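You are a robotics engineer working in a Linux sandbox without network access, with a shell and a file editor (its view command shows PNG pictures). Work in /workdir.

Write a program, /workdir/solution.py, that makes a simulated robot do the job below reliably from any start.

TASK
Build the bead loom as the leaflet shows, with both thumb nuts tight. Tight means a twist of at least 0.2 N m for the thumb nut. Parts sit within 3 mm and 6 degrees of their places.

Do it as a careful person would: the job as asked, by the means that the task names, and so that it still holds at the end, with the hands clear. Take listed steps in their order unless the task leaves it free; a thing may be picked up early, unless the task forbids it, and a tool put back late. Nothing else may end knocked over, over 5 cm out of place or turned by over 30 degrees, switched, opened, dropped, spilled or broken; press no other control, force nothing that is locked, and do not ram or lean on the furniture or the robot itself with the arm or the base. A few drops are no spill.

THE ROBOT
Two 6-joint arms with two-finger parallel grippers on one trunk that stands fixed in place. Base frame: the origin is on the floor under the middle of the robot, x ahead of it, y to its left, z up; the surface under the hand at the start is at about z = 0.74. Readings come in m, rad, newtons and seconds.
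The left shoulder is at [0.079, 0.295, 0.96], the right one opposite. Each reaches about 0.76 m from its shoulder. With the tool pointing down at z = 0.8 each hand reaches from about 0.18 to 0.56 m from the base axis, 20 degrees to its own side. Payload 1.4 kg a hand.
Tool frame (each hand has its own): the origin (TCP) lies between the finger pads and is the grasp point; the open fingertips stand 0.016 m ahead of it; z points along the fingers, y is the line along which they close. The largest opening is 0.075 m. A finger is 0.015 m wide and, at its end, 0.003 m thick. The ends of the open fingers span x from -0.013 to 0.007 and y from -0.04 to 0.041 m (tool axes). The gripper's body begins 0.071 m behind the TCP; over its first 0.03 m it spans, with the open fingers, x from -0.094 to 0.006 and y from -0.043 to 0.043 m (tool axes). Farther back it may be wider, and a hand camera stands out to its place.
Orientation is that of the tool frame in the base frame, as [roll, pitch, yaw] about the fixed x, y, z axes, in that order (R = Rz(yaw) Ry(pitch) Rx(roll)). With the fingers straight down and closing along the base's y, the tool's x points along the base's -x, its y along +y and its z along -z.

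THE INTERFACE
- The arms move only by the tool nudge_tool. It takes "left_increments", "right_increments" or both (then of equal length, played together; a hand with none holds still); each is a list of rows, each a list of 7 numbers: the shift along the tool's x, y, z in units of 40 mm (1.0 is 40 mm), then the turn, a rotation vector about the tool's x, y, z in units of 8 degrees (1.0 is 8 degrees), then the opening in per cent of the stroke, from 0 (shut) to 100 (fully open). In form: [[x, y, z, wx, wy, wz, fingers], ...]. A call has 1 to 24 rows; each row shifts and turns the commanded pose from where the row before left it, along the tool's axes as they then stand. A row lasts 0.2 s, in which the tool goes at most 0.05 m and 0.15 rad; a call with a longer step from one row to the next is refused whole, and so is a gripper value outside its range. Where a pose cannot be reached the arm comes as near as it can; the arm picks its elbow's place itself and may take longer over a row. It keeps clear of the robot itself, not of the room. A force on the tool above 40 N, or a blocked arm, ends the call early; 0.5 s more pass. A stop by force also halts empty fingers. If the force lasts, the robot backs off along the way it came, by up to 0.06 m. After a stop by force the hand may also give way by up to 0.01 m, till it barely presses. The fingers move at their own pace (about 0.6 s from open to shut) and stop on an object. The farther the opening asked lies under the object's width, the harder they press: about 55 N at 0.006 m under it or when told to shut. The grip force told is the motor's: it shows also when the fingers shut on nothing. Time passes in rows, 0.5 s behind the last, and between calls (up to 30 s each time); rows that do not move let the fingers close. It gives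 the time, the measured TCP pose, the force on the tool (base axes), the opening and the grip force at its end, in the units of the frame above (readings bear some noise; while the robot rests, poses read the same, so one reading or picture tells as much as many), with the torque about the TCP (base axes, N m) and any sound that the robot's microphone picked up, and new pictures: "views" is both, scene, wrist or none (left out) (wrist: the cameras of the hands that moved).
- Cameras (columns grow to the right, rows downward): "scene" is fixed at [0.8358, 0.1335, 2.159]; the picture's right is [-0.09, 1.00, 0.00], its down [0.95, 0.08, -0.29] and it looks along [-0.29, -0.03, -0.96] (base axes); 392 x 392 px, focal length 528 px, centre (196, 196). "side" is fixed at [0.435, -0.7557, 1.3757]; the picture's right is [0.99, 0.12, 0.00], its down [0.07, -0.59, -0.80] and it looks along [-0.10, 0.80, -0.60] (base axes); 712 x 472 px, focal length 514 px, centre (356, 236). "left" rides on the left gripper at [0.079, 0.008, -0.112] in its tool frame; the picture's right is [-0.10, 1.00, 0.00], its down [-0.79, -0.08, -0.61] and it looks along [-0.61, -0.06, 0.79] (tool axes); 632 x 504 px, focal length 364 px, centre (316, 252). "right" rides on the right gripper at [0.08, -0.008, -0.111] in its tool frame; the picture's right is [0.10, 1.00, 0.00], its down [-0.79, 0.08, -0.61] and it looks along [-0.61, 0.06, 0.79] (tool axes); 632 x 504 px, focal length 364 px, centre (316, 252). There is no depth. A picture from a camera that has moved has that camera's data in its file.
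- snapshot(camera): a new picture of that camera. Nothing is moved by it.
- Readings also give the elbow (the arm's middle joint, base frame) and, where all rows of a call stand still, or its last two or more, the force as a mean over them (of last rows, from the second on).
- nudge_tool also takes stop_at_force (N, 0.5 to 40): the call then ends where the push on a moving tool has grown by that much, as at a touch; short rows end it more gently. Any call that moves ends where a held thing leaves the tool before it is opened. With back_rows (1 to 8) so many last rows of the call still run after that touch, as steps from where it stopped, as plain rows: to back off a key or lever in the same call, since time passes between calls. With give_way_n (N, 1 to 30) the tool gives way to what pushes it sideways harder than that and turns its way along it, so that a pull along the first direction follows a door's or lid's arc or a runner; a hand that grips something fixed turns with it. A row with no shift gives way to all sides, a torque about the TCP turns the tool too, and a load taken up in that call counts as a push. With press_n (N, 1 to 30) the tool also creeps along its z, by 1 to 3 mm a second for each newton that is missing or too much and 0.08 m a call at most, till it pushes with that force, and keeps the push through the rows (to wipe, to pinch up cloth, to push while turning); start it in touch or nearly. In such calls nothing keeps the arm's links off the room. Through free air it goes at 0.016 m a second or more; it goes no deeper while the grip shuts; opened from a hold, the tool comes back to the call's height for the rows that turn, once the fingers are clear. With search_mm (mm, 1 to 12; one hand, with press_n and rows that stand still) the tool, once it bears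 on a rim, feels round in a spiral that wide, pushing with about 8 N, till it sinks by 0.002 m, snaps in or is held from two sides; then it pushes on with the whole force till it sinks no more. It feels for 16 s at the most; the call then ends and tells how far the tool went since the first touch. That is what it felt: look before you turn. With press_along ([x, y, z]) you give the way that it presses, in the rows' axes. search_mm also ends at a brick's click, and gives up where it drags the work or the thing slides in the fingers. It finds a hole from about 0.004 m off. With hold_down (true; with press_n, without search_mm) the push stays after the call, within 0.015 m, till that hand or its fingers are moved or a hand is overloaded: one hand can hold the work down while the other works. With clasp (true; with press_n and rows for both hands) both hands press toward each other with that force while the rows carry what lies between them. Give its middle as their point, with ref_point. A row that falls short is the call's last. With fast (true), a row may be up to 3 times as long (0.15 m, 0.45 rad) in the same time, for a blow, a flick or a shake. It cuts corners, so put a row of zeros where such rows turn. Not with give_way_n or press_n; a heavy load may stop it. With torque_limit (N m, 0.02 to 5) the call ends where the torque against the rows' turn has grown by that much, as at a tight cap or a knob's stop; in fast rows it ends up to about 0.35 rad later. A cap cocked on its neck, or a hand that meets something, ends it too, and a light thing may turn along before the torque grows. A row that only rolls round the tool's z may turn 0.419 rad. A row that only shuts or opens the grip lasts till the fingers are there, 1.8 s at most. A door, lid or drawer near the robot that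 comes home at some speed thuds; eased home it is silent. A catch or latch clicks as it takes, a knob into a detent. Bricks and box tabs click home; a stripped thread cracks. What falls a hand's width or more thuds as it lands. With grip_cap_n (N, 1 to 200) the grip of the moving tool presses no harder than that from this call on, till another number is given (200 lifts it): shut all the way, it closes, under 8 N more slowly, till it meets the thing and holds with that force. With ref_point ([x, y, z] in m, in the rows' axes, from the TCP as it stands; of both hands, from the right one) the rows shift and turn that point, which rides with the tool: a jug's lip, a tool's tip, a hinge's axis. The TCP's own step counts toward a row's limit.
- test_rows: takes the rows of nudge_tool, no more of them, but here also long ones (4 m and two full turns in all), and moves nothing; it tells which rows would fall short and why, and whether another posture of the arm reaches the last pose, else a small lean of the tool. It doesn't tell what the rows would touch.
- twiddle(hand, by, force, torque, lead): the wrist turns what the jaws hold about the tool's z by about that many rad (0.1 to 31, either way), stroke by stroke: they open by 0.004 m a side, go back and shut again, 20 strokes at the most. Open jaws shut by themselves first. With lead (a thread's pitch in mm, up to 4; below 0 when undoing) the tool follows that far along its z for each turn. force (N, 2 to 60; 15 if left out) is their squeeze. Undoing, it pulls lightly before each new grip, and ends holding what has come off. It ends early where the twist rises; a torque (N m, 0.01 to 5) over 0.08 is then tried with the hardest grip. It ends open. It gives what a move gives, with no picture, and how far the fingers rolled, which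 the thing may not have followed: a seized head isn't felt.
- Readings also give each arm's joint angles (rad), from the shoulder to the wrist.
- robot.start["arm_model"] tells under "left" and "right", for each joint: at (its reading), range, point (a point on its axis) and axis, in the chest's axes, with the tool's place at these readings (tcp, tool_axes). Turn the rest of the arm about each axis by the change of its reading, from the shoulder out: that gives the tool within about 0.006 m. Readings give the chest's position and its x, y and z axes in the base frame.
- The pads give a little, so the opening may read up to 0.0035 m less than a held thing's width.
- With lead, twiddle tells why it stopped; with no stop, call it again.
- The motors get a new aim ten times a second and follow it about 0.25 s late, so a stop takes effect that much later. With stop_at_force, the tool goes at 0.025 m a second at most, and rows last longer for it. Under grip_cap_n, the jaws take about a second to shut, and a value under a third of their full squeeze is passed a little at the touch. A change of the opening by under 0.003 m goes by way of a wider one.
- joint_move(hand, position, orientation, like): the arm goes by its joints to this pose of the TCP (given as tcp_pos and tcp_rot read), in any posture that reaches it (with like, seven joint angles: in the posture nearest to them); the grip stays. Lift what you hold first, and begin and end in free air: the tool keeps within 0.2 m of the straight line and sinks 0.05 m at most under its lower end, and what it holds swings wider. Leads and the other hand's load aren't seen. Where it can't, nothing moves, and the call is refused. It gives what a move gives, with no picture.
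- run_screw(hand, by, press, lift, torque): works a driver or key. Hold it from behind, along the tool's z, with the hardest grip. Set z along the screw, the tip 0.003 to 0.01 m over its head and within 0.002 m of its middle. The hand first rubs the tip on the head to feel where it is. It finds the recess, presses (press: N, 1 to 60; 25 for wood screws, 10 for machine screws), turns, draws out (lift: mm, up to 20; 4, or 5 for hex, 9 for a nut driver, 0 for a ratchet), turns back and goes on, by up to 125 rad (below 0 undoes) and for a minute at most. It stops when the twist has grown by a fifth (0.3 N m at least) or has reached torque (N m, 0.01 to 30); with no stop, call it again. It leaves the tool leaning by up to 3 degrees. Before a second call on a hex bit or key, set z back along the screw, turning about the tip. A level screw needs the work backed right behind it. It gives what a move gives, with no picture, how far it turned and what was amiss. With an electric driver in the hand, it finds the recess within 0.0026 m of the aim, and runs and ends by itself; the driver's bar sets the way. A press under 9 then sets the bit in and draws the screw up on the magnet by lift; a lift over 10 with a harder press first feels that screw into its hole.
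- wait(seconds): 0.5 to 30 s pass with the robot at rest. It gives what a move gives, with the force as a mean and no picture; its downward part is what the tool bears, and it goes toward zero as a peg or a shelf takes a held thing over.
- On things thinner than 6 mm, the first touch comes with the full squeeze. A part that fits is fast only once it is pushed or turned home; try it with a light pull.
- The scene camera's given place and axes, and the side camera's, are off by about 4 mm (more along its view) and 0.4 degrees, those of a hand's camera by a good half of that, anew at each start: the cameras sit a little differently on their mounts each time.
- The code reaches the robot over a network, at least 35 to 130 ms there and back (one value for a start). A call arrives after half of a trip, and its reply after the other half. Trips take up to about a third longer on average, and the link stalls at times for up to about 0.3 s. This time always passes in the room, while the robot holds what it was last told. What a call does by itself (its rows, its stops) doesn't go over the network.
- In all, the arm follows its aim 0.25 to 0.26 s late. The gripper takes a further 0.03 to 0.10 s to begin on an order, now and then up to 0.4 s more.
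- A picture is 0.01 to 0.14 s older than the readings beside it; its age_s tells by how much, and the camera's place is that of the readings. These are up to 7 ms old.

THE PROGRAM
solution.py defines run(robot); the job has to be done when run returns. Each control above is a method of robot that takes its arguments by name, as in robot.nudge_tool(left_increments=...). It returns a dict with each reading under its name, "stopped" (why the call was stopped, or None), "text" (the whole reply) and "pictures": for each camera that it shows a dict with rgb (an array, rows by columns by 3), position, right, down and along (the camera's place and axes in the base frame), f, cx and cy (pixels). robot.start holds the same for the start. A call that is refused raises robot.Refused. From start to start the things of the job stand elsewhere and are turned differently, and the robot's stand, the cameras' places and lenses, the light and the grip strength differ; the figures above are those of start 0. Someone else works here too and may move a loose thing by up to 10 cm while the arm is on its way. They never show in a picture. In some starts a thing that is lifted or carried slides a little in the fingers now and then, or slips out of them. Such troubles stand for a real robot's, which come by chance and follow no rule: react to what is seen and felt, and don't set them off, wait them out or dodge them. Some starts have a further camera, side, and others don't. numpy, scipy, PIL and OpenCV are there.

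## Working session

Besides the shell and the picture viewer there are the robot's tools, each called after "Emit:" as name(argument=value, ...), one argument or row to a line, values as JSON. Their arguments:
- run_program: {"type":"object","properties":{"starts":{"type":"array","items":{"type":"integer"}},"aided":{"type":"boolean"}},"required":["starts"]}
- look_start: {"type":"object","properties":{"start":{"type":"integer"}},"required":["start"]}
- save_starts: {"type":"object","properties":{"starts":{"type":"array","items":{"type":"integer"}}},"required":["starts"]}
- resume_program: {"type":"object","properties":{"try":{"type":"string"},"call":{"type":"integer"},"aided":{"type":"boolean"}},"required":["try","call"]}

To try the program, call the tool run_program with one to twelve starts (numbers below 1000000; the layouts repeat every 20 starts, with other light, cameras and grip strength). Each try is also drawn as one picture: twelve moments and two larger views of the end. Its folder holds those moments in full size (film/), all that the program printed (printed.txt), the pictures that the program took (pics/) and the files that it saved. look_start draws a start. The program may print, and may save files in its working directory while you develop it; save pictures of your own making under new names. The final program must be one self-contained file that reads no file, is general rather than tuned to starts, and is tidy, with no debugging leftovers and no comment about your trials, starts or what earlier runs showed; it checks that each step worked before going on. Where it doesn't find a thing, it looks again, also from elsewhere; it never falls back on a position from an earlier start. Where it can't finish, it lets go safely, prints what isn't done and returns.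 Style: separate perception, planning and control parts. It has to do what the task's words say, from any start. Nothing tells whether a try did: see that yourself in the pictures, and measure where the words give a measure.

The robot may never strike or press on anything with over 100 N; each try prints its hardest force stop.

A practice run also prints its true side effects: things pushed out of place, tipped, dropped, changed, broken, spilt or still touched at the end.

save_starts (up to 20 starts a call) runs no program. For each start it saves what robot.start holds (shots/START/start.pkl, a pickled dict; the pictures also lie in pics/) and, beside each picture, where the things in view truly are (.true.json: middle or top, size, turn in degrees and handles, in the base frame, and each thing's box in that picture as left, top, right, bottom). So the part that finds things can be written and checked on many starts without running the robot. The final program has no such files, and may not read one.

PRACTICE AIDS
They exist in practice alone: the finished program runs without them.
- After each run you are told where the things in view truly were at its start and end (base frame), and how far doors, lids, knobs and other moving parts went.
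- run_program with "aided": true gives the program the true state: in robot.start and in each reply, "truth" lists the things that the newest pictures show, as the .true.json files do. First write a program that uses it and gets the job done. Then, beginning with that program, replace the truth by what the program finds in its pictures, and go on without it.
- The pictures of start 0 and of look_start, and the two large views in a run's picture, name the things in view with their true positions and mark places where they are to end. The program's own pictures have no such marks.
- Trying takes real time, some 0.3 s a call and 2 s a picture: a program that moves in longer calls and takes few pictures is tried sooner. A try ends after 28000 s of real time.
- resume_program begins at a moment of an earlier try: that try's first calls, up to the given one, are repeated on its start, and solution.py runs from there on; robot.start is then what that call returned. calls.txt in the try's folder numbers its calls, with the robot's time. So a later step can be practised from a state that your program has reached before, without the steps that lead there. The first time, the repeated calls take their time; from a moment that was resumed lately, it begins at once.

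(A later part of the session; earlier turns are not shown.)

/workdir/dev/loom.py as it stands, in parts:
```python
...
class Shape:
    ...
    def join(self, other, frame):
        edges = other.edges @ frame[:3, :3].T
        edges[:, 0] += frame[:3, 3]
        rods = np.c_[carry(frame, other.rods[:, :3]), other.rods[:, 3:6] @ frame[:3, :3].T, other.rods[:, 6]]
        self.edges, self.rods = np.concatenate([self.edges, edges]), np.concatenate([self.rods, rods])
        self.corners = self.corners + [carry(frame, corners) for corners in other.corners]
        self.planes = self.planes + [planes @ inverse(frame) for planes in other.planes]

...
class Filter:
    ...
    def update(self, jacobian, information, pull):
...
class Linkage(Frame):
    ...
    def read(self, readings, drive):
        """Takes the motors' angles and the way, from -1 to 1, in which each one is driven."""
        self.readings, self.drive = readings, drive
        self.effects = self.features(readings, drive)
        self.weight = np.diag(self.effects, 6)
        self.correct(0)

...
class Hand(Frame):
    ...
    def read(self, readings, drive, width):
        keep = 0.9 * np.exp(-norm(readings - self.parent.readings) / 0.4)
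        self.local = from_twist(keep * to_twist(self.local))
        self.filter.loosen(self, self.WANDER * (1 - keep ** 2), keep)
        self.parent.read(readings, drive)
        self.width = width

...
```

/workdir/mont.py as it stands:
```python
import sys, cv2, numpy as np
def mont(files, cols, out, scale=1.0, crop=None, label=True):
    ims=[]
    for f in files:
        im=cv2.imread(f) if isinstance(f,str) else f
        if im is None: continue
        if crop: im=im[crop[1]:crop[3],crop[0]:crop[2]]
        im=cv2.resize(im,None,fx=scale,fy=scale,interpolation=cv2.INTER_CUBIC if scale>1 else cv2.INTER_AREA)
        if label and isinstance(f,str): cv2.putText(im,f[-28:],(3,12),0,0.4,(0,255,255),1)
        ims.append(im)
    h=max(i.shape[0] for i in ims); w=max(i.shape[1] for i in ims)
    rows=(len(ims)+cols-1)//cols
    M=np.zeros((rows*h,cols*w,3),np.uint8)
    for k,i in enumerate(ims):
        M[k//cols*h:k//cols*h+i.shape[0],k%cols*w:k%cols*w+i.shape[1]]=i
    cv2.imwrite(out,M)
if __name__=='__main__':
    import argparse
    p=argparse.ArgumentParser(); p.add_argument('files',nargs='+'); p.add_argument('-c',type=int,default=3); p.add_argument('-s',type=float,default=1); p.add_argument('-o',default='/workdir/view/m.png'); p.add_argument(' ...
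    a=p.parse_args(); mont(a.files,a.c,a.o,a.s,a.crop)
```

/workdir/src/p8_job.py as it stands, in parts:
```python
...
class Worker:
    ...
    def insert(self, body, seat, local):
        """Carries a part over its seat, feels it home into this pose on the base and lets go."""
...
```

View /workdir/view/m.png

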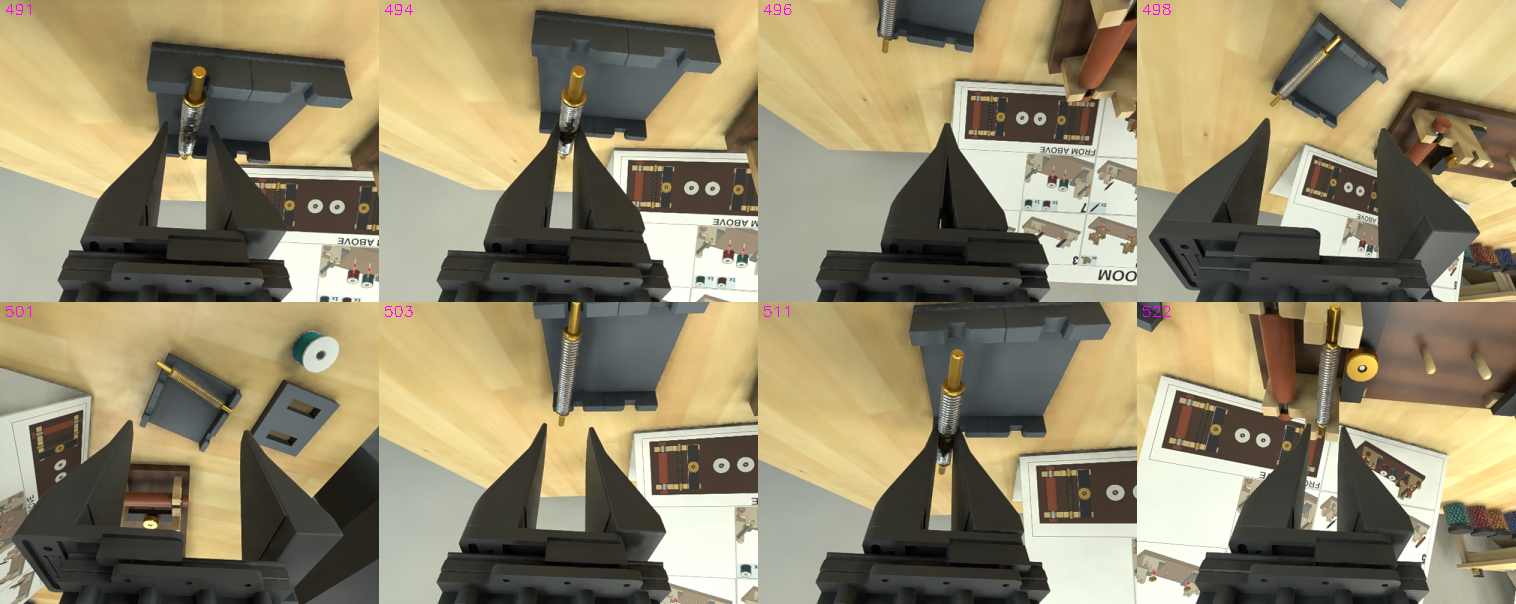

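Emit:
run_program(
  starts=[2020,2021,2023,2024,2025,2026,2027,2028,2029],
)

```text
start 2020: the program ran to its end; ended at 1138 s after 495 calls; force stops 0; side effects: none; picture: runs/047_start2020/film.png
truly, at the start (base frame, m): loom base middle [0.484, 0.113, 0.766], turned -87.0 degrees; loom cheek middle [0.34, 0.316, 0.785], turned -28.0 degrees; loom cheek middle [0.318, 0.274, 0.785], turned -28.0 degrees; warp roller middle [0.477, 0.393, 0.76], turned -68.0 degrees; spring reed middle [0.496, 0.348, 0.76], turned -67.0 degrees; clamp bar middle [0.398, 0.493, 0.745], turned -55.0 degrees; teal thread spool middle [0.328, -0.241, 0.758], turned -130.0 degrees; loom cheek middle [0.388, -0.114, 0.785], turned -26.0 degrees; loom cheek middle [0.367, -0.157, 0.785], turned -26.0 degrees; warp roller middle [0.54, -0.146, 0.76], turned -113.0 degrees; spring reed middle [0.521, -0.191, 0.76], turned -113.0 degrees; clamp bar middle [0.444, -0.33, 0.745], turned 99.0 degrees; red thread spool middle [0.515, 0.507, 0.758], turned 176.0 degrees; thumb nut middle [0.593, 0.283, 0.747], turned -158.0 degrees; thumb nut middle [0.351, 0.13, 0.747], turned -156.0 degrees; cheek stand middle [0.337, 0.291, 0.748], turned -28.0 degrees
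truly, at the end (base frame, m): loom base middle [0.483, 0.113, 0.766], turned -87.0 degrees; loom cheek middle [0.444, -0.005, 0.787], turned -87.0 degrees; loom cheek middle [0.432, 0.227, 0.787], turned 93.0 degrees; warp roller middle [0.475, 0.259, 0.792], turned -87.0 degrees; spring reed middle [0.476, 0.223, 0.819], turned -87.0 degrees; clamp bar middle [0.479, 0.196, 0.775], turned -87.0 degrees; teal thread spool middle [0.481, 0.137, 0.776], turned -97.0 degrees; loom cheek middle [0.522, 0.231, 0.787], turned 93.0 degrees; loom cheek middle [0.533, 0.0, 0.787], turned -87.0 degrees; warp roller middle [0.489, -0.032, 0.792], turned -87.0 degrees; spring reed middle [0.489, 0.004, 0.819], turned -87.0 degrees; clamp bar middle [0.487, 0.032, 0.775], turned 94.0 degrees; red thread spool middle [0.483, 0.089, 0.776], turned 89.0 degrees; thumb nut middle [0.479, 0.195, 0.787], turned 152.0 degrees; thumb nut middle [0.487, 0.031, 0.787], turned 167.0 degrees; cheek stand middle [0.337, 0.291, 0.748], turned -28.0 degrees
The loom is built and both nuts are tight.

start 2021: the program ran to its end; ended at 1104 s after 481 calls; force stops 0; side effects: none; picture: runs/047_start2021/film.png
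truly, at the start (base frame, m): loom base middle [0.455, 0.099, 0.766], turned -93.0 degrees; loom cheek middle [0.352, 0.404, 0.785], turned -21.0 degrees; loom cheek middle [0.334, 0.359, 0.785], turned -21.0 degrees; warp roller middle [0.507, 0.401, 0.76], turned -114.0 degrees; spring reed middle [0.488, 0.356, 0.76], turned -114.0 degrees; clamp bar middle [0.412, 0.504, 0.745], turned 83.0 degrees; teal thread spool middle [0.599, 0.04, 0.758], turned -59.0 degrees; loom cheek middle [0.334, -0.142, 0.785], turned -15.0 degrees; loom cheek middle [0.322, -0.188, 0.785], turned -15.0 degrees; warp roller middle [0.503, -0.144, 0.76], turned -93.0 degrees; spring reed middle [0.5, -0.192, 0.76], turned -93.0 degrees; clamp bar middle [0.349, -0.313, 0.745], turned 175.0 degrees; red thread spool middle [0.591, 0.254, 0.758], turned -4.0 degrees; thumb nut middle [0.62, 0.171, 0.747], turned 67.0 degrees; thumb nut middle [0.549, -0.325, 0.747], turned 90.0 degrees; cheek stand middle [0.351, 0.378, 0.748], turned -21.0 degrees
truly, at the end (base frame, m): loom base middle [0.453, 0.1, 0.766], turned -95.0 degrees; loom cheek middle [0.488, -0.019, 0.787], turned -95.0 degrees; loom cheek middle [0.398, -0.012, 0.787], turned -95.0 degrees; warp roller middle [0.463, 0.246, 0.792], turned -95.0 degrees; spring reed middle [0.46, 0.21, 0.819], turned -95.0 degrees; clamp bar middle [0.46, 0.181, 0.775], turned 85.0 degrees; teal thread spool middle [0.454, 0.124, 0.776], turned -49.0 degrees; loom cheek middle [0.507, 0.212, 0.787], turned 85.0 degrees; loom cheek middle [0.417, 0.219, 0.787], turned 85.0 degrees; warp roller middle [0.441, -0.045, 0.792], turned -95.0 degrees; spring reed middle [0.443, -0.009, 0.819], turned -94.0 degrees; clamp bar middle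 [0.446, 0.018, 0.775], turned -95.0 degrees; red thread spool middle [0.45, 0.076, 0.776], turned -69.0 degrees; thumb nut middle [0.459, 0.182, 0.787], turned -22.0 degrees; thumb nut middle [0.446, 0.018, 0.787], turned 93.0 degrees; cheek stand middle [0.352, 0.378, 0.748], turned -21.0 degrees
Setback: the roller has moved.
The loom is built and both nuts are tight.

start 2023: the program ran to its end; ended at 1194 s after 510 calls; force stops 0; side effects: none; picture: runs/047_start2023/film.png
truly, at the start (base frame, m): loom base middle [0.515, 0.041, 0.766], turned -90.0 degrees; loom cheek middle [0.432, 0.337, 0.785], turned -10.0 degrees; loom cheek middle [0.424, 0.289, 0.785], turned -10.0 degrees; warp roller middle [0.621, 0.316, 0.76], turned -93.0 degrees; spring reed middle [0.619, 0.268, 0.76], turned -93.0 degrees; clamp bar middle [0.473, 0.463, 0.745], turned 150.0 degrees; teal thread spool middle [0.519, -0.406, 0.758], turned 138.0 degrees; loom cheek middle [0.403, -0.196, 0.785], turned 31.0 degrees; loom cheek middle [0.427, -0.237, 0.785], turned 31.0 degrees; warp roller middle [0.567, -0.237, 0.76], turned -64.0 degrees; spring reed middle [0.588, -0.281, 0.76], turned -64.0 degrees; clamp bar middle [0.385, -0.366, 0.745], turned -164.0 degrees; red thread spool middle [0.714, 0.409, 0.758], turned 160.0 degrees; thumb nut middle [0.319, 0.356, 0.747], turned 161.0 degrees; thumb nut middle [0.653, -0.077, 0.747], turned -160.0 degrees; cheek stand middle [0.437, 0.311, 0.748], turned -10.0 degrees
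truly, at the end (base frame, m): loom base middle [0.514, 0.042, 0.766], turned -90.0 degrees; loom cheek middle [0.559, -0.074, 0.787], turned -90.0 degrees; loom cheek middle [0.468, 0.158, 0.787], turned 90.0 degrees; warp roller middle [0.512, 0.188, 0.792], turned -90.0 degrees; spring reed middle [0.513, 0.152, 0.819], turned -90.0 degrees; clamp bar middle [0.513, 0.124, 0.775], turned 90.0 degrees; teal thread spool middle [0.513, 0.066, 0.776], turned -161.0 degrees; loom cheek middle [0.558, 0.158, 0.787], turned 90.0 degrees; loom cheek middle [0.469, -0.075, 0.787], turned -90.0 degrees; warp roller middle [0.514, -0.104, 0.792], turned -90.0 degrees; spring reed middle [0.513, -0.068, 0.819], turned -90.0 degrees; clamp bar middle [0.514, -0.04, 0.775], turned -90.0 degrees; red thread spool middle [0.513, 0.017, 0.776], turned 160.0 degrees; thumb nut middle [0.514, -0.04, 0.787], turned 54.0 degrees; thumb nut middle [0.513, 0.124, 0.787], turned 165.0 degrees; cheek stand middle [0.437, 0.311, 0.748], turned -10.0 degrees
Setback: the nut is not where it was.
The loom is built and both nuts are tight.

start 2024: the program ran to its end; ended at 1071 s after 472 calls; force stops 0; side effects: none; picture: runs/047_start2024/film.png
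truly, at the start (base frame, m): loom base middle [0.471, 0.048, 0.766], turned -85.0 degrees; loom cheek middle [0.326, 0.337, 0.785], turned -3.0 degrees; loom cheek middle [0.324, 0.289, 0.785], turned -3.0 degrees; warp roller middle [0.541, 0.323, 0.76], turned -86.0 degrees; spring reed middle [0.544, 0.275, 0.76], turned -86.0 degrees; clamp bar middle [0.528, 0.401, 0.745], turned 75.0 degrees; teal thread spool middle [0.416, -0.388, 0.758], turned -78.0 degrees; loom cheek middle [0.388, -0.171, 0.785], turned -3.0 degrees; loom cheek middle [0.385, -0.219, 0.785], turned -3.0 degrees; warp roller middle [0.595, -0.204, 0.76], turned -92.0 degrees; spring reed middle [0.593, -0.253, 0.76], turned -92.0 degrees; clamp bar middle [0.46, -0.295, 0.745], turned 99.0 degrees; red thread spool middle [0.306, 0.152, 0.758], turned 0.0 degrees; thumb nut middle [0.583, 0.0, 0.747], turned 54.0 degrees; thumb nut middle [0.346, -0.298, 0.747], turned -3.0 degrees; cheek stand middle [0.334, 0.313, 0.748], turned -3.0 degrees
truly, at the end (base frame, m): loom base middle [0.468, 0.048, 0.766], turned -86.0 degrees; loom cheek middle [0.414, 0.16, 0.787], turned 94.0 degrees; loom cheek middle [0.504, 0.167, 0.787], turned 94.0 degrees; warp roller middle [0.457, 0.194, 0.792], turned -86.0 degrees; spring reed middle [0.458, 0.158, 0.819], turned -86.0 degrees; clamp bar middle [0.461, 0.13, 0.775], turned 95.0 degrees; teal thread spool middle [0.466, 0.072, 0.776], turned -27.0 degrees; loom cheek middle [0.432, -0.071, 0.787], turned -86.0 degrees; loom cheek middle [0.521, -0.064, 0.787], turned -85.0 degrees; warp roller middle [0.479, -0.097, 0.792], turned -85.0 degrees; spring reed middle [0.475, -0.062, 0.819], turned -86.0 degrees; clamp bar middle [0.474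, -0.034, 0.775], turned 94.0 degrees; red thread spool middle [0.469, 0.024, 0.776], turned 5.0 degrees; thumb nut middle [0.461, 0.13, 0.787], turned 6.0 degrees; thumb nut middle [0.474, -0.034, 0.787], turned -38.0 degrees; cheek stand middle [0.334, 0.313, 0.748], turned -3.0 degrees
The loom is built and both nuts are tight.

start 2025: the program ran to its end; ended at 1171 s after 502 calls; force stops 0; side effects: none; picture: runs/047_start2025/film.png
truly, at the start (base frame, m): loom base middle [0.525, 0.019, 0.766], turned 95.0 degrees; loom cheek middle [0.393, 0.358, 0.785], turned -23.0 degrees; loom cheek middle [0.374, 0.314, 0.785], turned -23.0 degrees; warp roller middle [0.626, 0.311, 0.76], turned -107.0 degrees; spring reed middle [0.612, 0.265, 0.76], turned -107.0 degrees; clamp bar middle [0.654, 0.426, 0.745], turned 82.0 degrees; teal thread spool middle [0.632, -0.392, 0.758], turned 124.0 degrees; loom cheek middle [0.321, -0.148, 0.785], turned 6.0 degrees; loom cheek middle [0.326, -0.196, 0.785], turned 6.0 degrees; warp roller middle [0.454, -0.249, 0.76], turned -57.0 degrees; spring reed middle [0.48, -0.29, 0.76], turned -57.0 degrees; clamp bar middle [0.304, -0.422, 0.745], turned 167.0 degrees; red thread spool middle [0.296, 0.444, 0.758], turned -53.0 degrees; thumb nut middle [0.313, 0.207, 0.747], turned -142.0 degrees; thumb nut middle [0.405, -0.087, 0.747], turned 80.0 degrees; cheek stand middle [0.332, -0.171, 0.748], turned 6.0 degrees
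truly, at the end (base frame, m): loom base middle [0.524, 0.02, 0.766], turned 95.0 degrees; loom cheek middle [0.489, -0.1, 0.787], turned -85.0 degrees; loom cheek middle [0.469, 0.131, 0.787], turned 95.0 degrees; warp roller middle [0.511, 0.165, 0.792], turned -85.0 degrees; spring reed middle [0.513, 0.129, 0.819], turned -85.0 degrees; clamp bar middle [0.516, 0.102, 0.775], turned 95.0 degrees; teal thread spool middle [0.521, 0.043, 0.776], turned 176.0 degrees; loom cheek middle [0.558, 0.139, 0.787], turned 95.0 degrees; loom cheek middle [0.579, -0.092, 0.787], turned -85.0 degrees; warp roller middle [0.536, -0.126, 0.792], turned -85.0 degrees; spring reed middle [0.533, -0.09, 0.819], turned -85.0 degrees; clamp bar middle [0.531, -0.062, 0.775], turned -85.0 degrees; red thread spool middle [0.526, -0.004, 0.776], turned -152.0 degrees; thumb nut middle [0.531, -0.062, 0.787], turned 141.0 degrees; thumb nut middle [0.517, 0.101, 0.787], turned 66.0 degrees; cheek stand middle [0.392, 0.333, 0.748], turned -23.0 degrees
The loom is built and both nuts are tight.

start 2026: the program ran to its end; ended at 1117 s after 487 calls; force stops 0; side effects: none; picture: runs/047_start2026/film.png
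truly, at the start (base frame, m): loom base middle [0.515, 0.035, 0.766], turned 91.0 degrees; loom cheek middle [0.342, 0.232, 0.785], turned -3.0 degrees; loom cheek middle [0.34, 0.184, 0.785], turned -3.0 degrees; warp roller middle [0.519, 0.349, 0.76], turned -69.0 degrees; spring reed middle [0.536, 0.304, 0.76], turned -69.0 degrees; clamp bar middle [0.408, 0.444, 0.745], turned -11.0 degrees; teal thread spool middle [0.443, -0.389, 0.758], turned 121.0 degrees; loom cheek middle [0.335, -0.127, 0.785], turned 10.0 degrees; loom cheek middle [0.344, -0.175, 0.785], turned 10.0 degrees; warp roller middle [0.569, -0.254, 0.76], turned -102.0 degrees; spring reed middle [0.559, -0.301, 0.76], turned -102.0 degrees; clamp bar middle [0.404, -0.266, 0.745], turned 115.0 degrees; red thread spool middle [0.588, 0.483, 0.758], turned 162.0 degrees; thumb nut middle [0.38, -0.036, 0.747], turned -104.0 degrees; thumb nut middle [0.279, -0.263, 0.747], turned -91.0 degrees; cheek stand middle [0.35, 0.207, 0.748], turned -3.0 degrees
truly, at the end (base frame, m): loom base middle [0.507, 0.037, 0.766], turned 89.0 degrees; loom cheek middle [0.464, 0.154, 0.787], turned 89.0 degrees; loom cheek middle [0.55, -0.08, 0.787], turned -91.0 degrees; warp roller middle [0.509, 0.183, 0.792], turned -91.0 degrees; spring reed middle [0.508, 0.147, 0.819], turned -91.0 degrees; clamp bar middle [0.508, 0.12, 0.775], turned -91.0 degrees; teal thread spool middle [0.507, 0.061, 0.776], turned -178.0 degrees; loom cheek middle [0.554, 0.152, 0.787], turned 89.0 degrees; loom cheek middle [0.46, -0.078, 0.787], turned -91.0 degrees; warp roller middle [0.504, -0.109, 0.792], turned -91.0 degrees; spring reed middle [0.506, -0.073, 0.819], turned -91.0 degrees; clamp bar middle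 [0.505, -0.045, 0.775], turned 87.0 degrees; red thread spool middle [0.507, 0.013, 0.776], turned 87.0 degrees; thumb nut middle [0.509, 0.119, 0.787], turned -125.0 degrees; thumb nut middle [0.506, -0.045, 0.787], turned -178.0 degrees; cheek stand middle [0.35, 0.207, 0.748], turned -3.0 degrees
The loom is built and both nuts are tight.

start 2027: the program ran to its end; ended at 1148 s after 504 calls; force stops 0; side effects: none; picture: runs/047_start2027/film.png
truly, at the start (base frame, m): loom base middle [0.499, -0.001, 0.766], turned -90.0 degrees; loom cheek middle [0.389, 0.276, 0.785], turned -22.0 degrees; loom cheek middle [0.371, 0.231, 0.785], turned -22.0 degrees; warp roller middle [0.55, 0.306, 0.76], turned -75.0 degrees; spring reed middle [0.563, 0.26, 0.76], turned -75.0 degrees; clamp bar middle [0.338, 0.395, 0.745], turned -135.0 degrees; teal thread spool middle [0.347, -0.479, 0.758], turned -157.0 degrees; loom cheek middle [0.404, -0.245, 0.785], turned -16.0 degrees; loom cheek middle [0.391, -0.291, 0.785], turned -16.0 degrees; warp roller middle [0.557, -0.284, 0.76], turned -77.0 degrees; spring reed middle [0.568, -0.332, 0.76], turned -77.0 degrees; clamp bar middle [0.336, -0.384, 0.745], turned -93.0 degrees; red thread spool middle [0.655, 0.386, 0.758], turned 113.0 degrees; thumb nut middle [0.294, 0.132, 0.747], turned 55.0 degrees; thumb nut middle [0.371, 0.044, 0.747], turned 125.0 degrees; cheek stand middle [0.406, -0.27, 0.748], turned -16.0 degrees
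truly, at the end (base frame, m): loom base middle [0.497, -0.002, 0.766], turned -90.0 degrees; loom cheek middle [0.453, 0.115, 0.787], turned 90.0 degrees; loom cheek middle [0.543, 0.114, 0.787], turned 90.0 degrees; warp roller middle [0.497, 0.144, 0.792], turned -90.0 degrees; spring reed middle [0.497, 0.108, 0.819], turned -90.0 degrees; clamp bar middle [0.497, 0.081, 0.775], turned -90.0 degrees; teal thread spool middle [0.498, 0.022, 0.776], turned -97.0 degrees; loom cheek middle [0.542, -0.118, 0.787], turned -90.0 degrees; loom cheek middle [0.452, -0.118, 0.787], turned -90.0 degrees; warp roller middle [0.496, -0.148, 0.792], turned -90.0 degrees; spring reed middle [0.497, -0.112, 0.819], turned -90.0 degrees; clamp bar middle [0.497, -0.084, 0.775], turned -90.0 degrees; red thread spool middle [0.497, -0.026, 0.776], turned 99.0 degrees; thumb nut middle [0.497, -0.084, 0.787], turned 8.0 degrees; thumb nut middle [0.498, 0.08, 0.787], turned 104.0 degrees; cheek stand middle [0.406, -0.27, 0.748], turned -16.0 degrees
Setback: the nut is not where it was.
The loom is built and both nuts are tight.

start 2028: the program ran to its end; ended at 1190 s after 523 calls; force stops 0; side effects: none; picture: runs/047_start2028/film.png
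truly, at the start (base frame, m): loom base middle [0.522, 0.033, 0.766], turned -89.0 degrees; loom cheek middle [0.422, 0.355, 0.785], turned -10.0 degrees; loom cheek middle [0.414, 0.308, 0.785], turned -10.0 degrees; warp roller middle [0.602, 0.322, 0.76], turned -122.0 degrees; spring reed middle [0.577, 0.281, 0.76], turned -122.0 degrees; clamp bar middle [0.342, 0.223, 0.745], turned -168.0 degrees; teal thread spool middle [0.542, -0.39, 0.758], turned 79.0 degrees; loom cheek middle [0.401, -0.215, 0.785], turned 25.0 degrees; loom cheek middle [0.421, -0.258, 0.785], turned 25.0 degrees; warp roller middle [0.605, -0.227, 0.76], turned -103.0 degrees; spring reed middle [0.594, -0.274, 0.76], turned -103.0 degrees; clamp bar middle [0.389, -0.342, 0.745], turned 95.0 degrees; red thread spool middle [0.539, 0.416, 0.758], turned 125.0 degrees; thumb nut middle [0.415, 0.207, 0.747], turned 99.0 degrees; thumb nut middle [0.395, 0.124, 0.747], turned -121.0 degrees; cheek stand middle [0.427, 0.33, 0.748], turned -10.0 degrees
truly, at the end (base frame, m): loom base middle [0.52, 0.034, 0.766], turned -89.0 degrees; loom cheek middle [0.472, 0.149, 0.787], turned 91.0 degrees; loom cheek middle [0.567, -0.081, 0.787], turned -89.0 degrees; warp roller middle [0.515, 0.181, 0.792], turned -89.0 degrees; spring reed middle [0.516, 0.144, 0.819], turned -88.0 degrees; clamp bar middle [0.518, 0.117, 0.775], turned -87.0 degrees; teal thread spool middle [0.519, 0.058, 0.776], turned 126.0 degrees; loom cheek middle [0.562, 0.151, 0.787], turned 91.0 degrees; loom cheek middle [0.477, -0.083, 0.787], turned -89.0 degrees; warp roller middle [0.523, -0.112, 0.792], turned -89.0 degrees; spring reed middle [0.521, -0.076, 0.819], turned -89.0 degrees; clamp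 bar middle [0.522, -0.048, 0.775], turned 91.0 degrees; red thread spool middle [0.521, 0.01, 0.776], turned 67.0 degrees; thumb nut middle [0.518, 0.116, 0.787], turned 49.0 degrees; thumb nut middle [0.522, -0.048, 0.787], turned 161.0 degrees; cheek stand middle [0.428, 0.33, 0.748], turned -10.0 degrees
The loom is built and both nuts are tight.

start 2029: the program ran to its end; ended at 1149 s after 507 calls; force stops 0; side effects: none; picture: runs/047_start2029/film.png
truly, at the start (base frame, m): loom base middle [0.458, -0.063, 0.766], turned -94.0 degrees; loom cheek middle [0.409, 0.272, 0.785], turned -11.0 degrees; loom cheek middle [0.399, 0.225, 0.785], turned -11.0 degrees; warp roller middle [0.54, 0.256, 0.76], turned -96.0 degrees; spring reed middle [0.536, 0.208, 0.76], turned -96.0 degrees; clamp bar middle [0.315, 0.049, 0.745], turned 179.0 degrees; teal thread spool middle [0.459, -0.561, 0.758], turned -148.0 degrees; loom cheek middle [0.387, -0.336, 0.785], turned -6.0 degrees; loom cheek middle [0.382, -0.383, 0.785], turned -6.0 degrees; warp roller middle [0.574, -0.295, 0.76], turned -78.0 degrees; spring reed middle [0.584, -0.343, 0.76], turned -78.0 degrees; clamp bar middle [0.521, -0.437, 0.745], turned 137.0 degrees; red thread spool middle [0.354, 0.351, 0.758], turned -178.0 degrees; thumb nut middle [0.311, 0.24, 0.747], turned -19.0 degrees; thumb nut middle [0.382, -0.45, 0.747], turned -82.0 degrees; cheek stand middle [0.413, 0.247, 0.748], turned -11.0 degrees
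truly, at the end (base frame, m): loom base middle [0.455, -0.062, 0.766], turned -94.0 degrees; loom cheek middle [0.419, 0.057, 0.787], turned 85.0 degrees; loom cheek middle [0.509, 0.05, 0.787], turned 85.0 degrees; warp roller middle [0.465, 0.083, 0.792], turned -94.0 degrees; spring reed middle [0.463, 0.047, 0.819], turned -94.0 degrees; clamp bar middle [0.462, 0.02, 0.775], turned -94.0 degrees; teal thread spool middle [0.457, -0.038, 0.776], turned -93.0 degrees; loom cheek middle [0.491, -0.182, 0.787], turned -94.0 degrees; loom cheek middle [0.402, -0.175, 0.787], turned -94.0 degrees; warp roller middle [0.443, -0.208, 0.792], turned 86.0 degrees; spring reed middle [0.446, -0.172, 0.819], turned -94.0 degrees; clamp bar middle [0.45, -0.145, 0.775], turned 86.0 degrees; red thread spool middle [0.453, -0.086, 0.776], turned 118.0 degrees; thumb nut middle [0.462, 0.019, 0.787], turned -46.0 degrees; thumb nut middle [0.449, -0.144, 0.787], turned -95.0 degrees; cheek stand middle [0.393, -0.36, 0.748], turned -6.0 degrees
Setback: stopped in row 9 (right hand): the held thing left the tool; the commanded pose is now the measured one.
The loom is built and both nuts are tight.
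```

```bash
cd /workdir; python - <<'E'
s=open('dev/chk46.py').read()
head,tail=s.split("N=dict(")
D='''import numpy as np
D={
2020:dict(b=(.483,.113,-87),cheek=[(.444,-.005,.787,-87),(.432,.227,.787,93),(.522,.231,.787,93),(.533,0,.787,-87)],roller=[(.475,.259,.792,-87),(.489,-.032,.792,-87)],reed=[(.476,.223,.819,-87),(.489,.004,.819,-87)],bar=[(.479,.196,.775,-87),(.487,.032,.775,94)],teal=[(.481,.137,.776,0)],red=[(.483,.089,.776,0)],nut=[(.479,.195,.787,0),(.487,.031,.787,0)]),
2021:dict(b=(.453,.1,-95),cheek=[(.488,-.019,.787,-95),(.398,-.012,.787,-95),(.507,.212,.787,85),(.417,.219,.787,85)],roller=[(.463,.246,.792,-95),(.441,-.045,.792,-95)],reed=[(.46,.21,.819,-95),(.443,-.009,.819,-94)],bar=[(.46,.181,.775,85),(.446,.018,.775,-95)],teal=[(.454,.124,.776,0)],red=[(.45,.076,.776,0)],nut=[(.459,.182,.787,0),(.446,.018,.787,0)]),
2023:dict(b=(.514,.042,-90),cheek=[(.559,-.074,.787,-90),(.468,.158,.787,90),(.558,.158,.787,90),(.469,-.075,.787,-90)],roller=[(.512,.188,.792,-90),(.514,-.104,.792,-90)],reed=[(.513,.152,.819,-90),(.513,-.068,.819,-90)],bar=[(.513,.124,.775,90),(.514,-.04,.775,-90)],teal=[(.513,.066,.776,0)],red=[(.513,.017,.776,0)],nut=[(.514,-.04,.787,0),(.513,.124,.787,0)]),
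2024:dict(b=(.468,.048,-86),cheek=[(.414,.16,.787,94),(.504,.167,.787,94),(.432,-.071,.787,-86),(.521,-.064,.787,-85)],roller=[(.457,.194,.792,-86),(.479,-.097,.792,-85)],reed=[(.458,.158,.819,-86),(.475,-.062,.819,-86)],bar=[(.461,.13,.775,95),(.474,-.034,.775,94)],teal=[(.466,.072,.776,0)],red=[(.469,.024,.776,0)],nut=[(.461,.13,.787,0),(.474,-.034,.787,0)]),
2025:dict(b=(.524,.02,95),cheek=[(.489,-.1,.787,-85),(.469,.131,.787,95),(.558,.139,.787,95),(.579,-.092,.787,-85)],roller=[(.511,.165,.792,-85),(.536,-.126,.792,-85)],reed=[(.513,.129,.819,-85),(.533,-.09,.819,-85)],bar=[(.516,.102,.775,95),(.531,-.062,.775,-85)],teal=[(.521,.043,.776,0)],red=[(.526,-.004,.776,0)],nut=[(.531,-.062,.787,0),(.517,.101,.787,0)]),
2026:dict(b=(.507,.037,89),cheek=[(.464,.154,.787,89),(.55,-.08,.787,-91),(.554,.152,.787,89),(.46,-.078,.787,-91)],roller=[(.509,.183,.792,-91),(.504,-.109,.792,-91)],reed=[(.508,.147,.819,-91),(.506,-.073,.819,-91)],bar=[(.508,.12,.775,-91),(.505,-.045,.775,87)],teal=[(.507,.061,.776,0)],red=[(.507,.013,.776,0)],nut=[(.509,.119,.787,0),(.506,-.045,.787,0)]),
2027:dict(b=(.497,-.002,-90),cheek=[(.453,.115,.787,90),(.543,.114,.787,90),(.542,-.118,.787,-90),(.452,-.118,.787,-90)],roller=[(.497,.144,.792,-90),(.496,-.148,.792,-90)],reed=[(.497,.108,.819,-90),(.497,-.112,.819,-90)],bar=[(.497,.081,.775,-90),(.497,-.084,.775,-90)],teal=[(.498,.022,.776,0)],red=[(.497,-.026,.776,0)],nut=[(.497,-.084,.787,0),(.498,.08,.787,0)]),
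2028:dict(b=(.52,.034,-89),cheek=[(.472,.149,.787,91),(.567,-.081,.787,-89),(.562,.151,.787,91),(.477,-.083,.787,-89)],roller=[(.515,.181,.792,-89),(.523,-.112,.792,-89)],reed=[(.516,.144,.819,-88),(.521,-.076,.819,-89)],bar=[(.518,.117,.775,-87),(.522,-.048,.775,91)],teal=[(.519,.058,.776,0)],red=[(.521,.01,.776,0)],nut=[(.518,.116,.787,0),(.522,-.048,.787,0)]),
2029:dict(b=(.455,-.062,-94),cheek=[(.419,.057,.787,85),(.509,.05,.787,85),(.491,-.182,.787,-94),(.402,-.175,.787,-94)],roller=[(.465,.083,.792,-94),(.443,-.208,.792,86)],reed=[(.463,.047,.819,-94),(.446,-.172,.819,-94)],bar=[(.462,.02,.775,-94),(.45,-.145,.775,86)],teal=[(.457,-.038,.776,0)],red=[(.453,-.086,.776,0)],nut=[(.462,.019,.787,0),(.449,-.144,.787,0)]),
}
'''
open('dev/chk47.py','w').write(D+"N=dict("+tail)
E
python dev/chk47.py
cat > dev/ov.py <<'E'
import cv2,glob,sys
sys.path.insert(0,'/workdir')
from mont import mont
run,a,b,cols,s,out=sys.argv[1],int(sys.argv[2]),int(sys.argv[3]),int(sys.argv[4]),float(sys.argv[5]),sys.argv[6]
ims=[]
for f in sorted(glob.glob(f'/workdir/runs/{run}/pics/*.png')):
    n=int(f.split('/')[-1].split('_')[0])
    if a<=n<=b:
        im=cv2.resize(cv2.imread(f),(int(632*s),int(504*s)),interpolation=cv2.INTER_AREA); cv2.putText(im,f.split('/')[-1][:5],(4,14),0,0.5,(255,0,255),1); ims.append(im)
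mont(ims,cols,out)
E
python dev/ov.py 047_start2029 380 600 14 0.21 view/m1.png; python dev/ov.py 047_start2021 370 480 12 0.24 view/m2.png
```

```text
2020 cheek 1.1mm/0; roller 1.8mm/0; reed 1.3mm/0; bar 1.1mm/1; nut 0.3mm/0; teal 0.7mm/0; red 1.3mm/0
2021 cheek 1.4mm/0; roller 2.8mm/0; reed 2.6mm/1; bar 0.7mm/0; nut 1.2mm/0; teal 1.1mm/0; red 0.9mm/0
2023 cheek 1.0mm/0; roller 2.0mm/0; reed 1.0mm/0; bar 1.0mm/0; nut 1.0mm/0; teal 1.0mm/0; red 1.4mm/0
2024 cheek 1.2mm/1; roller 1.0mm/1; reed 2.3mm/0; bar 1.3mm/1; nut 1.3mm/0; teal 0.3mm/0; red 0.7mm/0
2025 cheek 0.9mm/0; roller 0.9mm/0; reed 1.5mm/0; bar 0.9mm/0; nut 0.7mm/0; teal 1.3mm/0; red 0.1mm/0
2026 cheek 0.2mm/0; roller 0.5mm/0; reed 0.9mm/0; bar 1.1mm/2; nut 0.6mm/0; teal 0.4mm/0; red 0.4mm/0
2027 cheek 1.4mm/0; roller 1.0mm/0; reed 0.0mm/0; bar 1.0mm/0; nut 1.0mm/0; teal 1.0mm/0; red 0.0mm/0
2028 cheek 1.0mm/0; roller 2.7mm/0; reed 2.1mm/1; bar 1.2mm/2; nut 0.6mm/0; teal 0.6mm/0; red 0.6mm/0
2029 cheek 1.4mm/1; roller 1.9mm/0; reed 1.4mm/0; bar 1.4mm/0; nut 1.5mm/0; teal 0.3mm/0; red 0.3mm/0
```

View /workdir/view/m1.png

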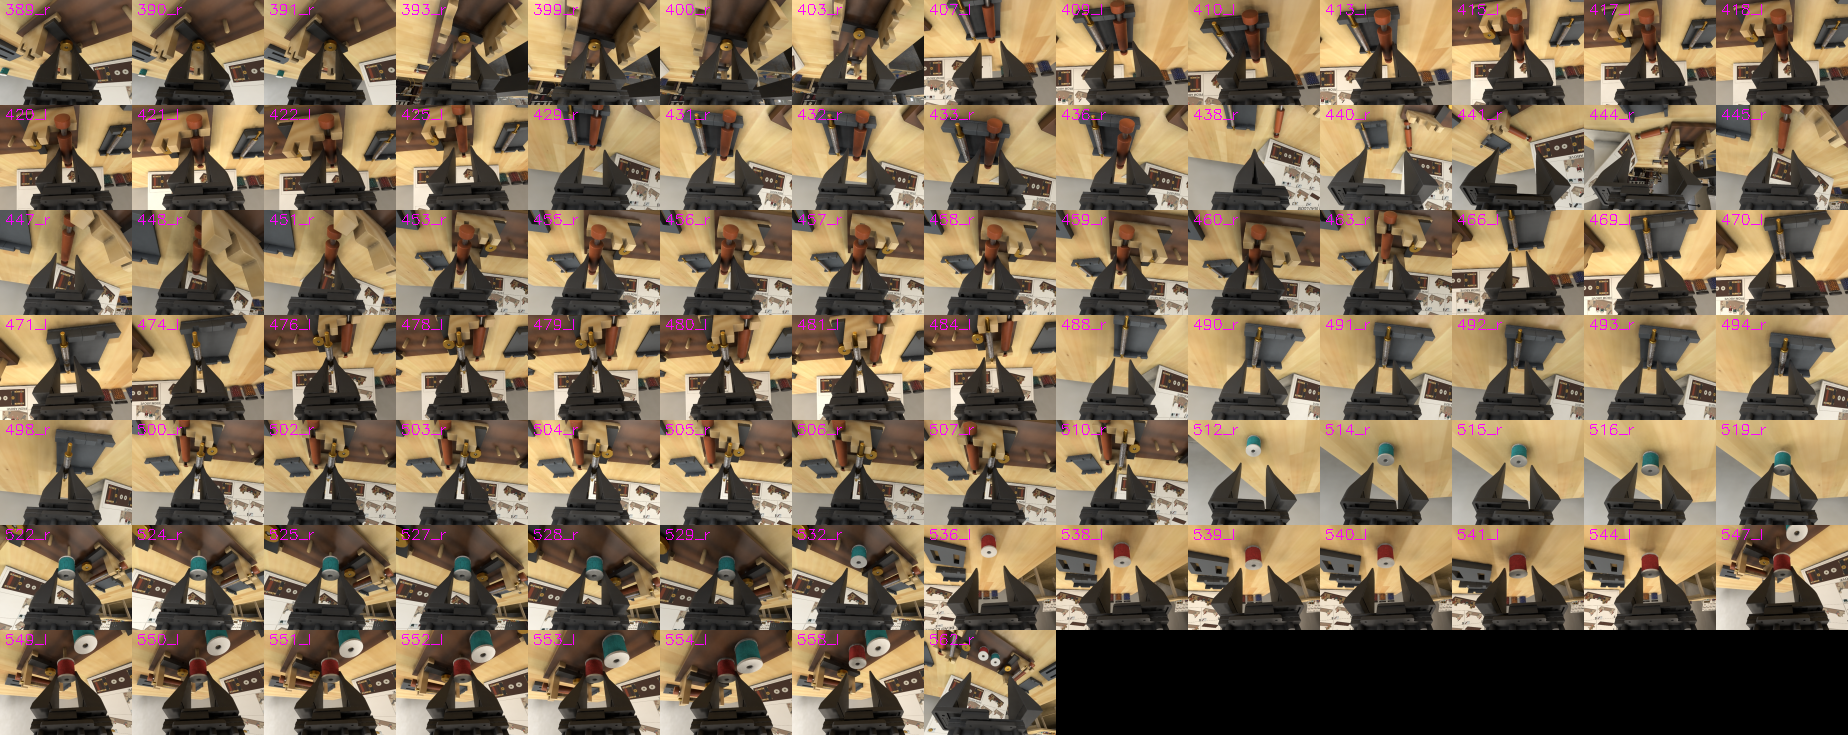

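View /workdir/view/m2.png

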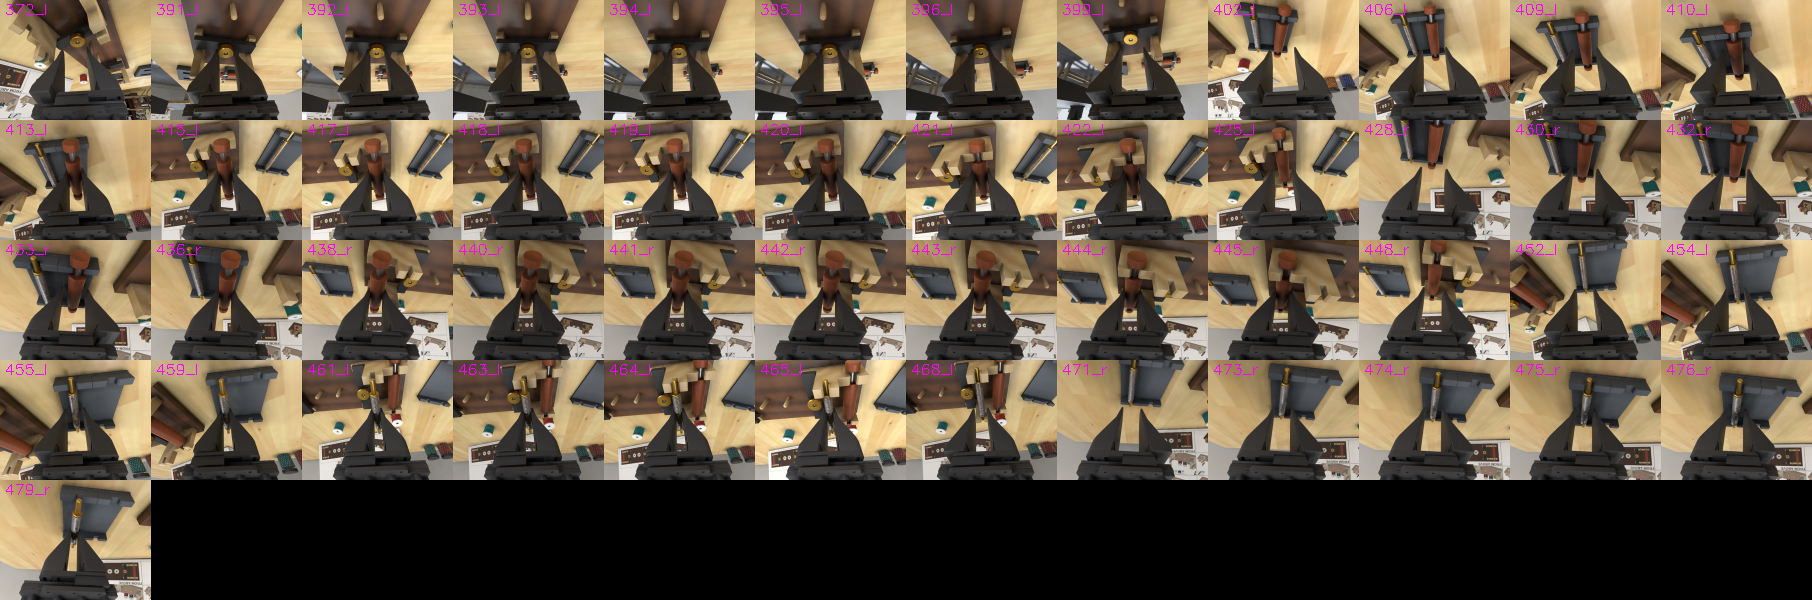

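```bash
cd /workdir; cat > dev/chk2.py <<'E'
import numpy as np
D={}
for f in('dev/chk46.py','dev/chk47.py'):
    g={}; exec(open(f).read().split('N=dict(')[0],g); D.update(g['D'])
N=dict(cheek=(116,45,787),roller=(146,0,792),reed=(110,0,819),bar=(82,0,775),nut=(82,0,787),teal=(24,0,776),red=(24,0,776))
for s,d in D.items():
    x,y,a=d['b']
    # base pose from the tightly fitting things: base, cheeks, nuts
    best=None
    for da in np.arange(-.5,.51,.05):
      for dx in np.arange(-.5,.51,.1):
        for dy in np.arange(-.5,.51,.1):
            t=np.radians(a+da); u=np.array([np.cos(t),np.sin(t)]); u*=np.sign(u[1]); v=np.array([-u[1],u[0]]); o=np.array([x*1000+dx,y*1000+dy])
            e=0
            for k in('cheek','nut'):
                q=np.array(d[k])[:,:2]*1000-o; e+=((abs(q@u)-N[k][0])**2+(abs(q@v)-N[k][1])**2).sum()
            if best is None or e<best[0]: best=(e,u,v,o)
    _,u,v,o=best
    out=[]
    for k in('roller','reed','bar'):
        q=np.array(d[k])[:,:2]*1000-o
        out.append(k+' '+' '.join(f'({abs(p@u)-N[k][0]:+.1f},{p@v:+.1f})' for p in q))
    print(s,'; '.join(out))
E
python dev/chk2.py; grep -n -i -A14 "def roller\|def reed\|^ROLLER\|^REED\|def cheek" src/p1*.py src/p0*.py | head -90
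python dev/ov.py 047_start2023 170 330 14 0.21 view/m1.png; python dev/ov.py 047_start2027 160 320 14 0.21 view/m2.png
```

```text
2014 roller (+0.4,+1.1) (-0.2,+0.9); reed (-0.7,+0.8) (-0.3,-0.8); bar (-0.6,-1.2) (+0.8,+0.1)
2015 roller (-0.3,+0.7) (-0.2,+0.8); reed (-0.2,+0.8) (+0.1,-0.3); bar (+0.5,-0.6) (+0.7,-1.1)
2016 roller (-0.6,+0.6) (+0.6,+1.1); reed (+0.2,-0.4) (+0.5,+1.1); bar (+0.1,-0.1) (+0.5,-0.3)
2017 roller (+0.4,+1.4) (+0.2,+1.0); reed (+0.3,+1.7) (+0.2,+0.7); bar (+1.1,-0.6) (+0.2,-1.1)
2018 roller (+0.1,+1.2) (-0.2,+0.8); reed (-0.5,-0.7) (+0.3,+1.9); bar (+0.2,-0.9) (+0.3,-0.0)
2019 roller (-0.5,+0.5) (+0.6,+0.5); reed (-0.7,+0.8) (+0.9,+1.5); bar (-0.5,+0.4) (+0.7,+0.6)
2020 roller (+0.0,+0.5) (-0.7,+1.0); reed (+0.0,+1.3) (-0.6,-0.8); bar (+0.9,-0.3) (-0.7,-0.2)
2021 roller (+0.4,+1.4) (-0.5,-0.3); reed (+0.2,+1.4) (-0.6,+0.6); bar (-0.7,-0.9) (+0.3,-0.2)
2023 roller (+0.2,+0.9) (-0.2,+0.1); reed (+0.2,+0.0) (-0.2,+1.0); bar (+0.2,+0.1) (-0.2,-0.1)
2024 roller (+0.4,-0.5) (-0.6,-0.1); reed (+0.4,+1.2) (+0.2,+1.2); bar (+0.3,+0.4) (+0.2,+0.0)
2025 roller (+0.1,-0.1) (+0.0,+0.7); reed (+0.0,+1.1) (-0.1,+0.5); bar (+0.9,+0.5) (-0.2,+0.0)
2026 roller (+0.0,+0.9) (+0.0,+0.5); reed (-0.0,+1.2) (+0.0,-0.8); bar (+1.0,+0.7) (+0.0,+0.7)
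2027 roller (-0.2,+1.1) (+0.2,+0.9); reed (-0.2,+1.0) (+0.2,+0.0); bar (+0.8,+0.9) (+0.2,+0.1)
2028 roller (+1.1,+1.5) (+0.0,-0.1); reed (+0.1,+1.3) (+0.0,+1.1); bar (+1.0,-0.1) (+0.0,-0.5)
2029 roller (-0.2,+1.4) (+0.0,+1.2); reed (-0.2,+0.6) (-0.1,+1.0); bar (+0.8,-0.4) (+0.7,-1.0)
src/p1_shapes.py:116:def cheek_shape():
src/p1_shapes.py-117-    """The origin lies on the shoulder over the middle of the tenon; the tail points along -x."""
src/p1_shapes.py-118-    def notch(middle, half, floor, top):
src/p1_shapes.py-119-        return [(middle + half + 2, top), (middle + half, top - 2), (middle + half, floor),
src/p1_shapes.py-120-                (middle - half, floor), (middle - half, top - 2), (middle - half - 2, top)]
src/p1_shapes.py-121-
src/p1_shapes.py-122-    shape = Shape(2.5, pale=True)
src/p1_shapes.py-123-    outline = [(-57.9, 0), (-20, 0), (-20, -TENON), (20, -TENON), (20, 0), (39.9, 0), (39.9, 47.85),
src/p1_shapes.py-124-               *notch(21.1, 4.3, 29.9, 47.85), (-0.1, 47.85), (-0.1, 71.9), *notch(-15, 3.3, 58, 71.9),
src/p1_shapes.py-125-               (-29.9, 71.9), (-29.9, 11.8), (-57.9, 11.8)]
src/p1_shapes.py-126-    shape.prism(outline, about(0, 5.9), turn(X, np.pi / 2))
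src/p1_shapes.py-127-    for xs, zs in [((-58, 40), (0, 12)), ((-20, 20), (-TENON, 12)), ((-30, 40), (0, 30)), ((-30, 0), (0, 58)),
src/p1_shapes.py-128-                   ((-30, -18.3), (0, 72)), ((-11.7, 0), (0, 72)), ((-30, 16.8), (0, 48)), ((25.4, 40), (0, 48))]:
src/p1_shapes.py-129-        shape.block(xs, about(0, 5.9), zs)
src/p1_shapes.py-130-    return shape
--
src/p1_shapes.py:149:def roller_shape():
src/p1_shapes.py-150-    shape = Shape()
src/p1_shapes.py-151-    half = [(11, 37.3), (3.8, 37.3), (3.8, 52.7), (9.8, 52.7), (9.8, 62.1), (0, 62.1)]
src/p1_shapes.py-152-    shape.lathe([(r, -z) for r, z in half[::-1]] + half, [1, 2, 5, 6, 9, 10], ALONG_X)
src/p1_shapes.py-153-    return shape
src/p1_shapes.py-154-
src/p1_shapes.py-155-
src/p1_shapes.py:156:def reed_shape():
src/p1_shapes.py-157-    shape = Shape(2.5)
src/p1_shapes.py-158-    half = [(5.95, 35.3), (6, 35.3), (6, 37.3), (3, 37.3), (3, 55), (0, 55)]
src/p1_shapes.py-159-    shape.lathe([(r, -z) for r, z in half[::-1]] + half, [1, 3, 4, 7, 8, 10], ALONG_X)
src/p1_shapes.py-160-    return shape
src/p1_shapes.py-161-
src/p1_shapes.py-162-
src/p1_shapes.py-163-def bar_shape():
src/p1_shapes.py-164-    shape = Shape(2.5)
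src/p1_shapes.py-165-    shape.box(about(0, 50.9), about(0, 10.95), (0, BAR_HEIGHT))
src/p1_shapes.py-166-    shape.lathe([(10, BAR_HEIGHT), (3.4, BAR_HEIGHT), (3.4, 0)], [1])
src/p1_shapes.py-167-    return shape
src/p1_shapes.py-168-
src/p1_shapes.py-169-
src/p1_shapes.py-170-def nut_shape():
```

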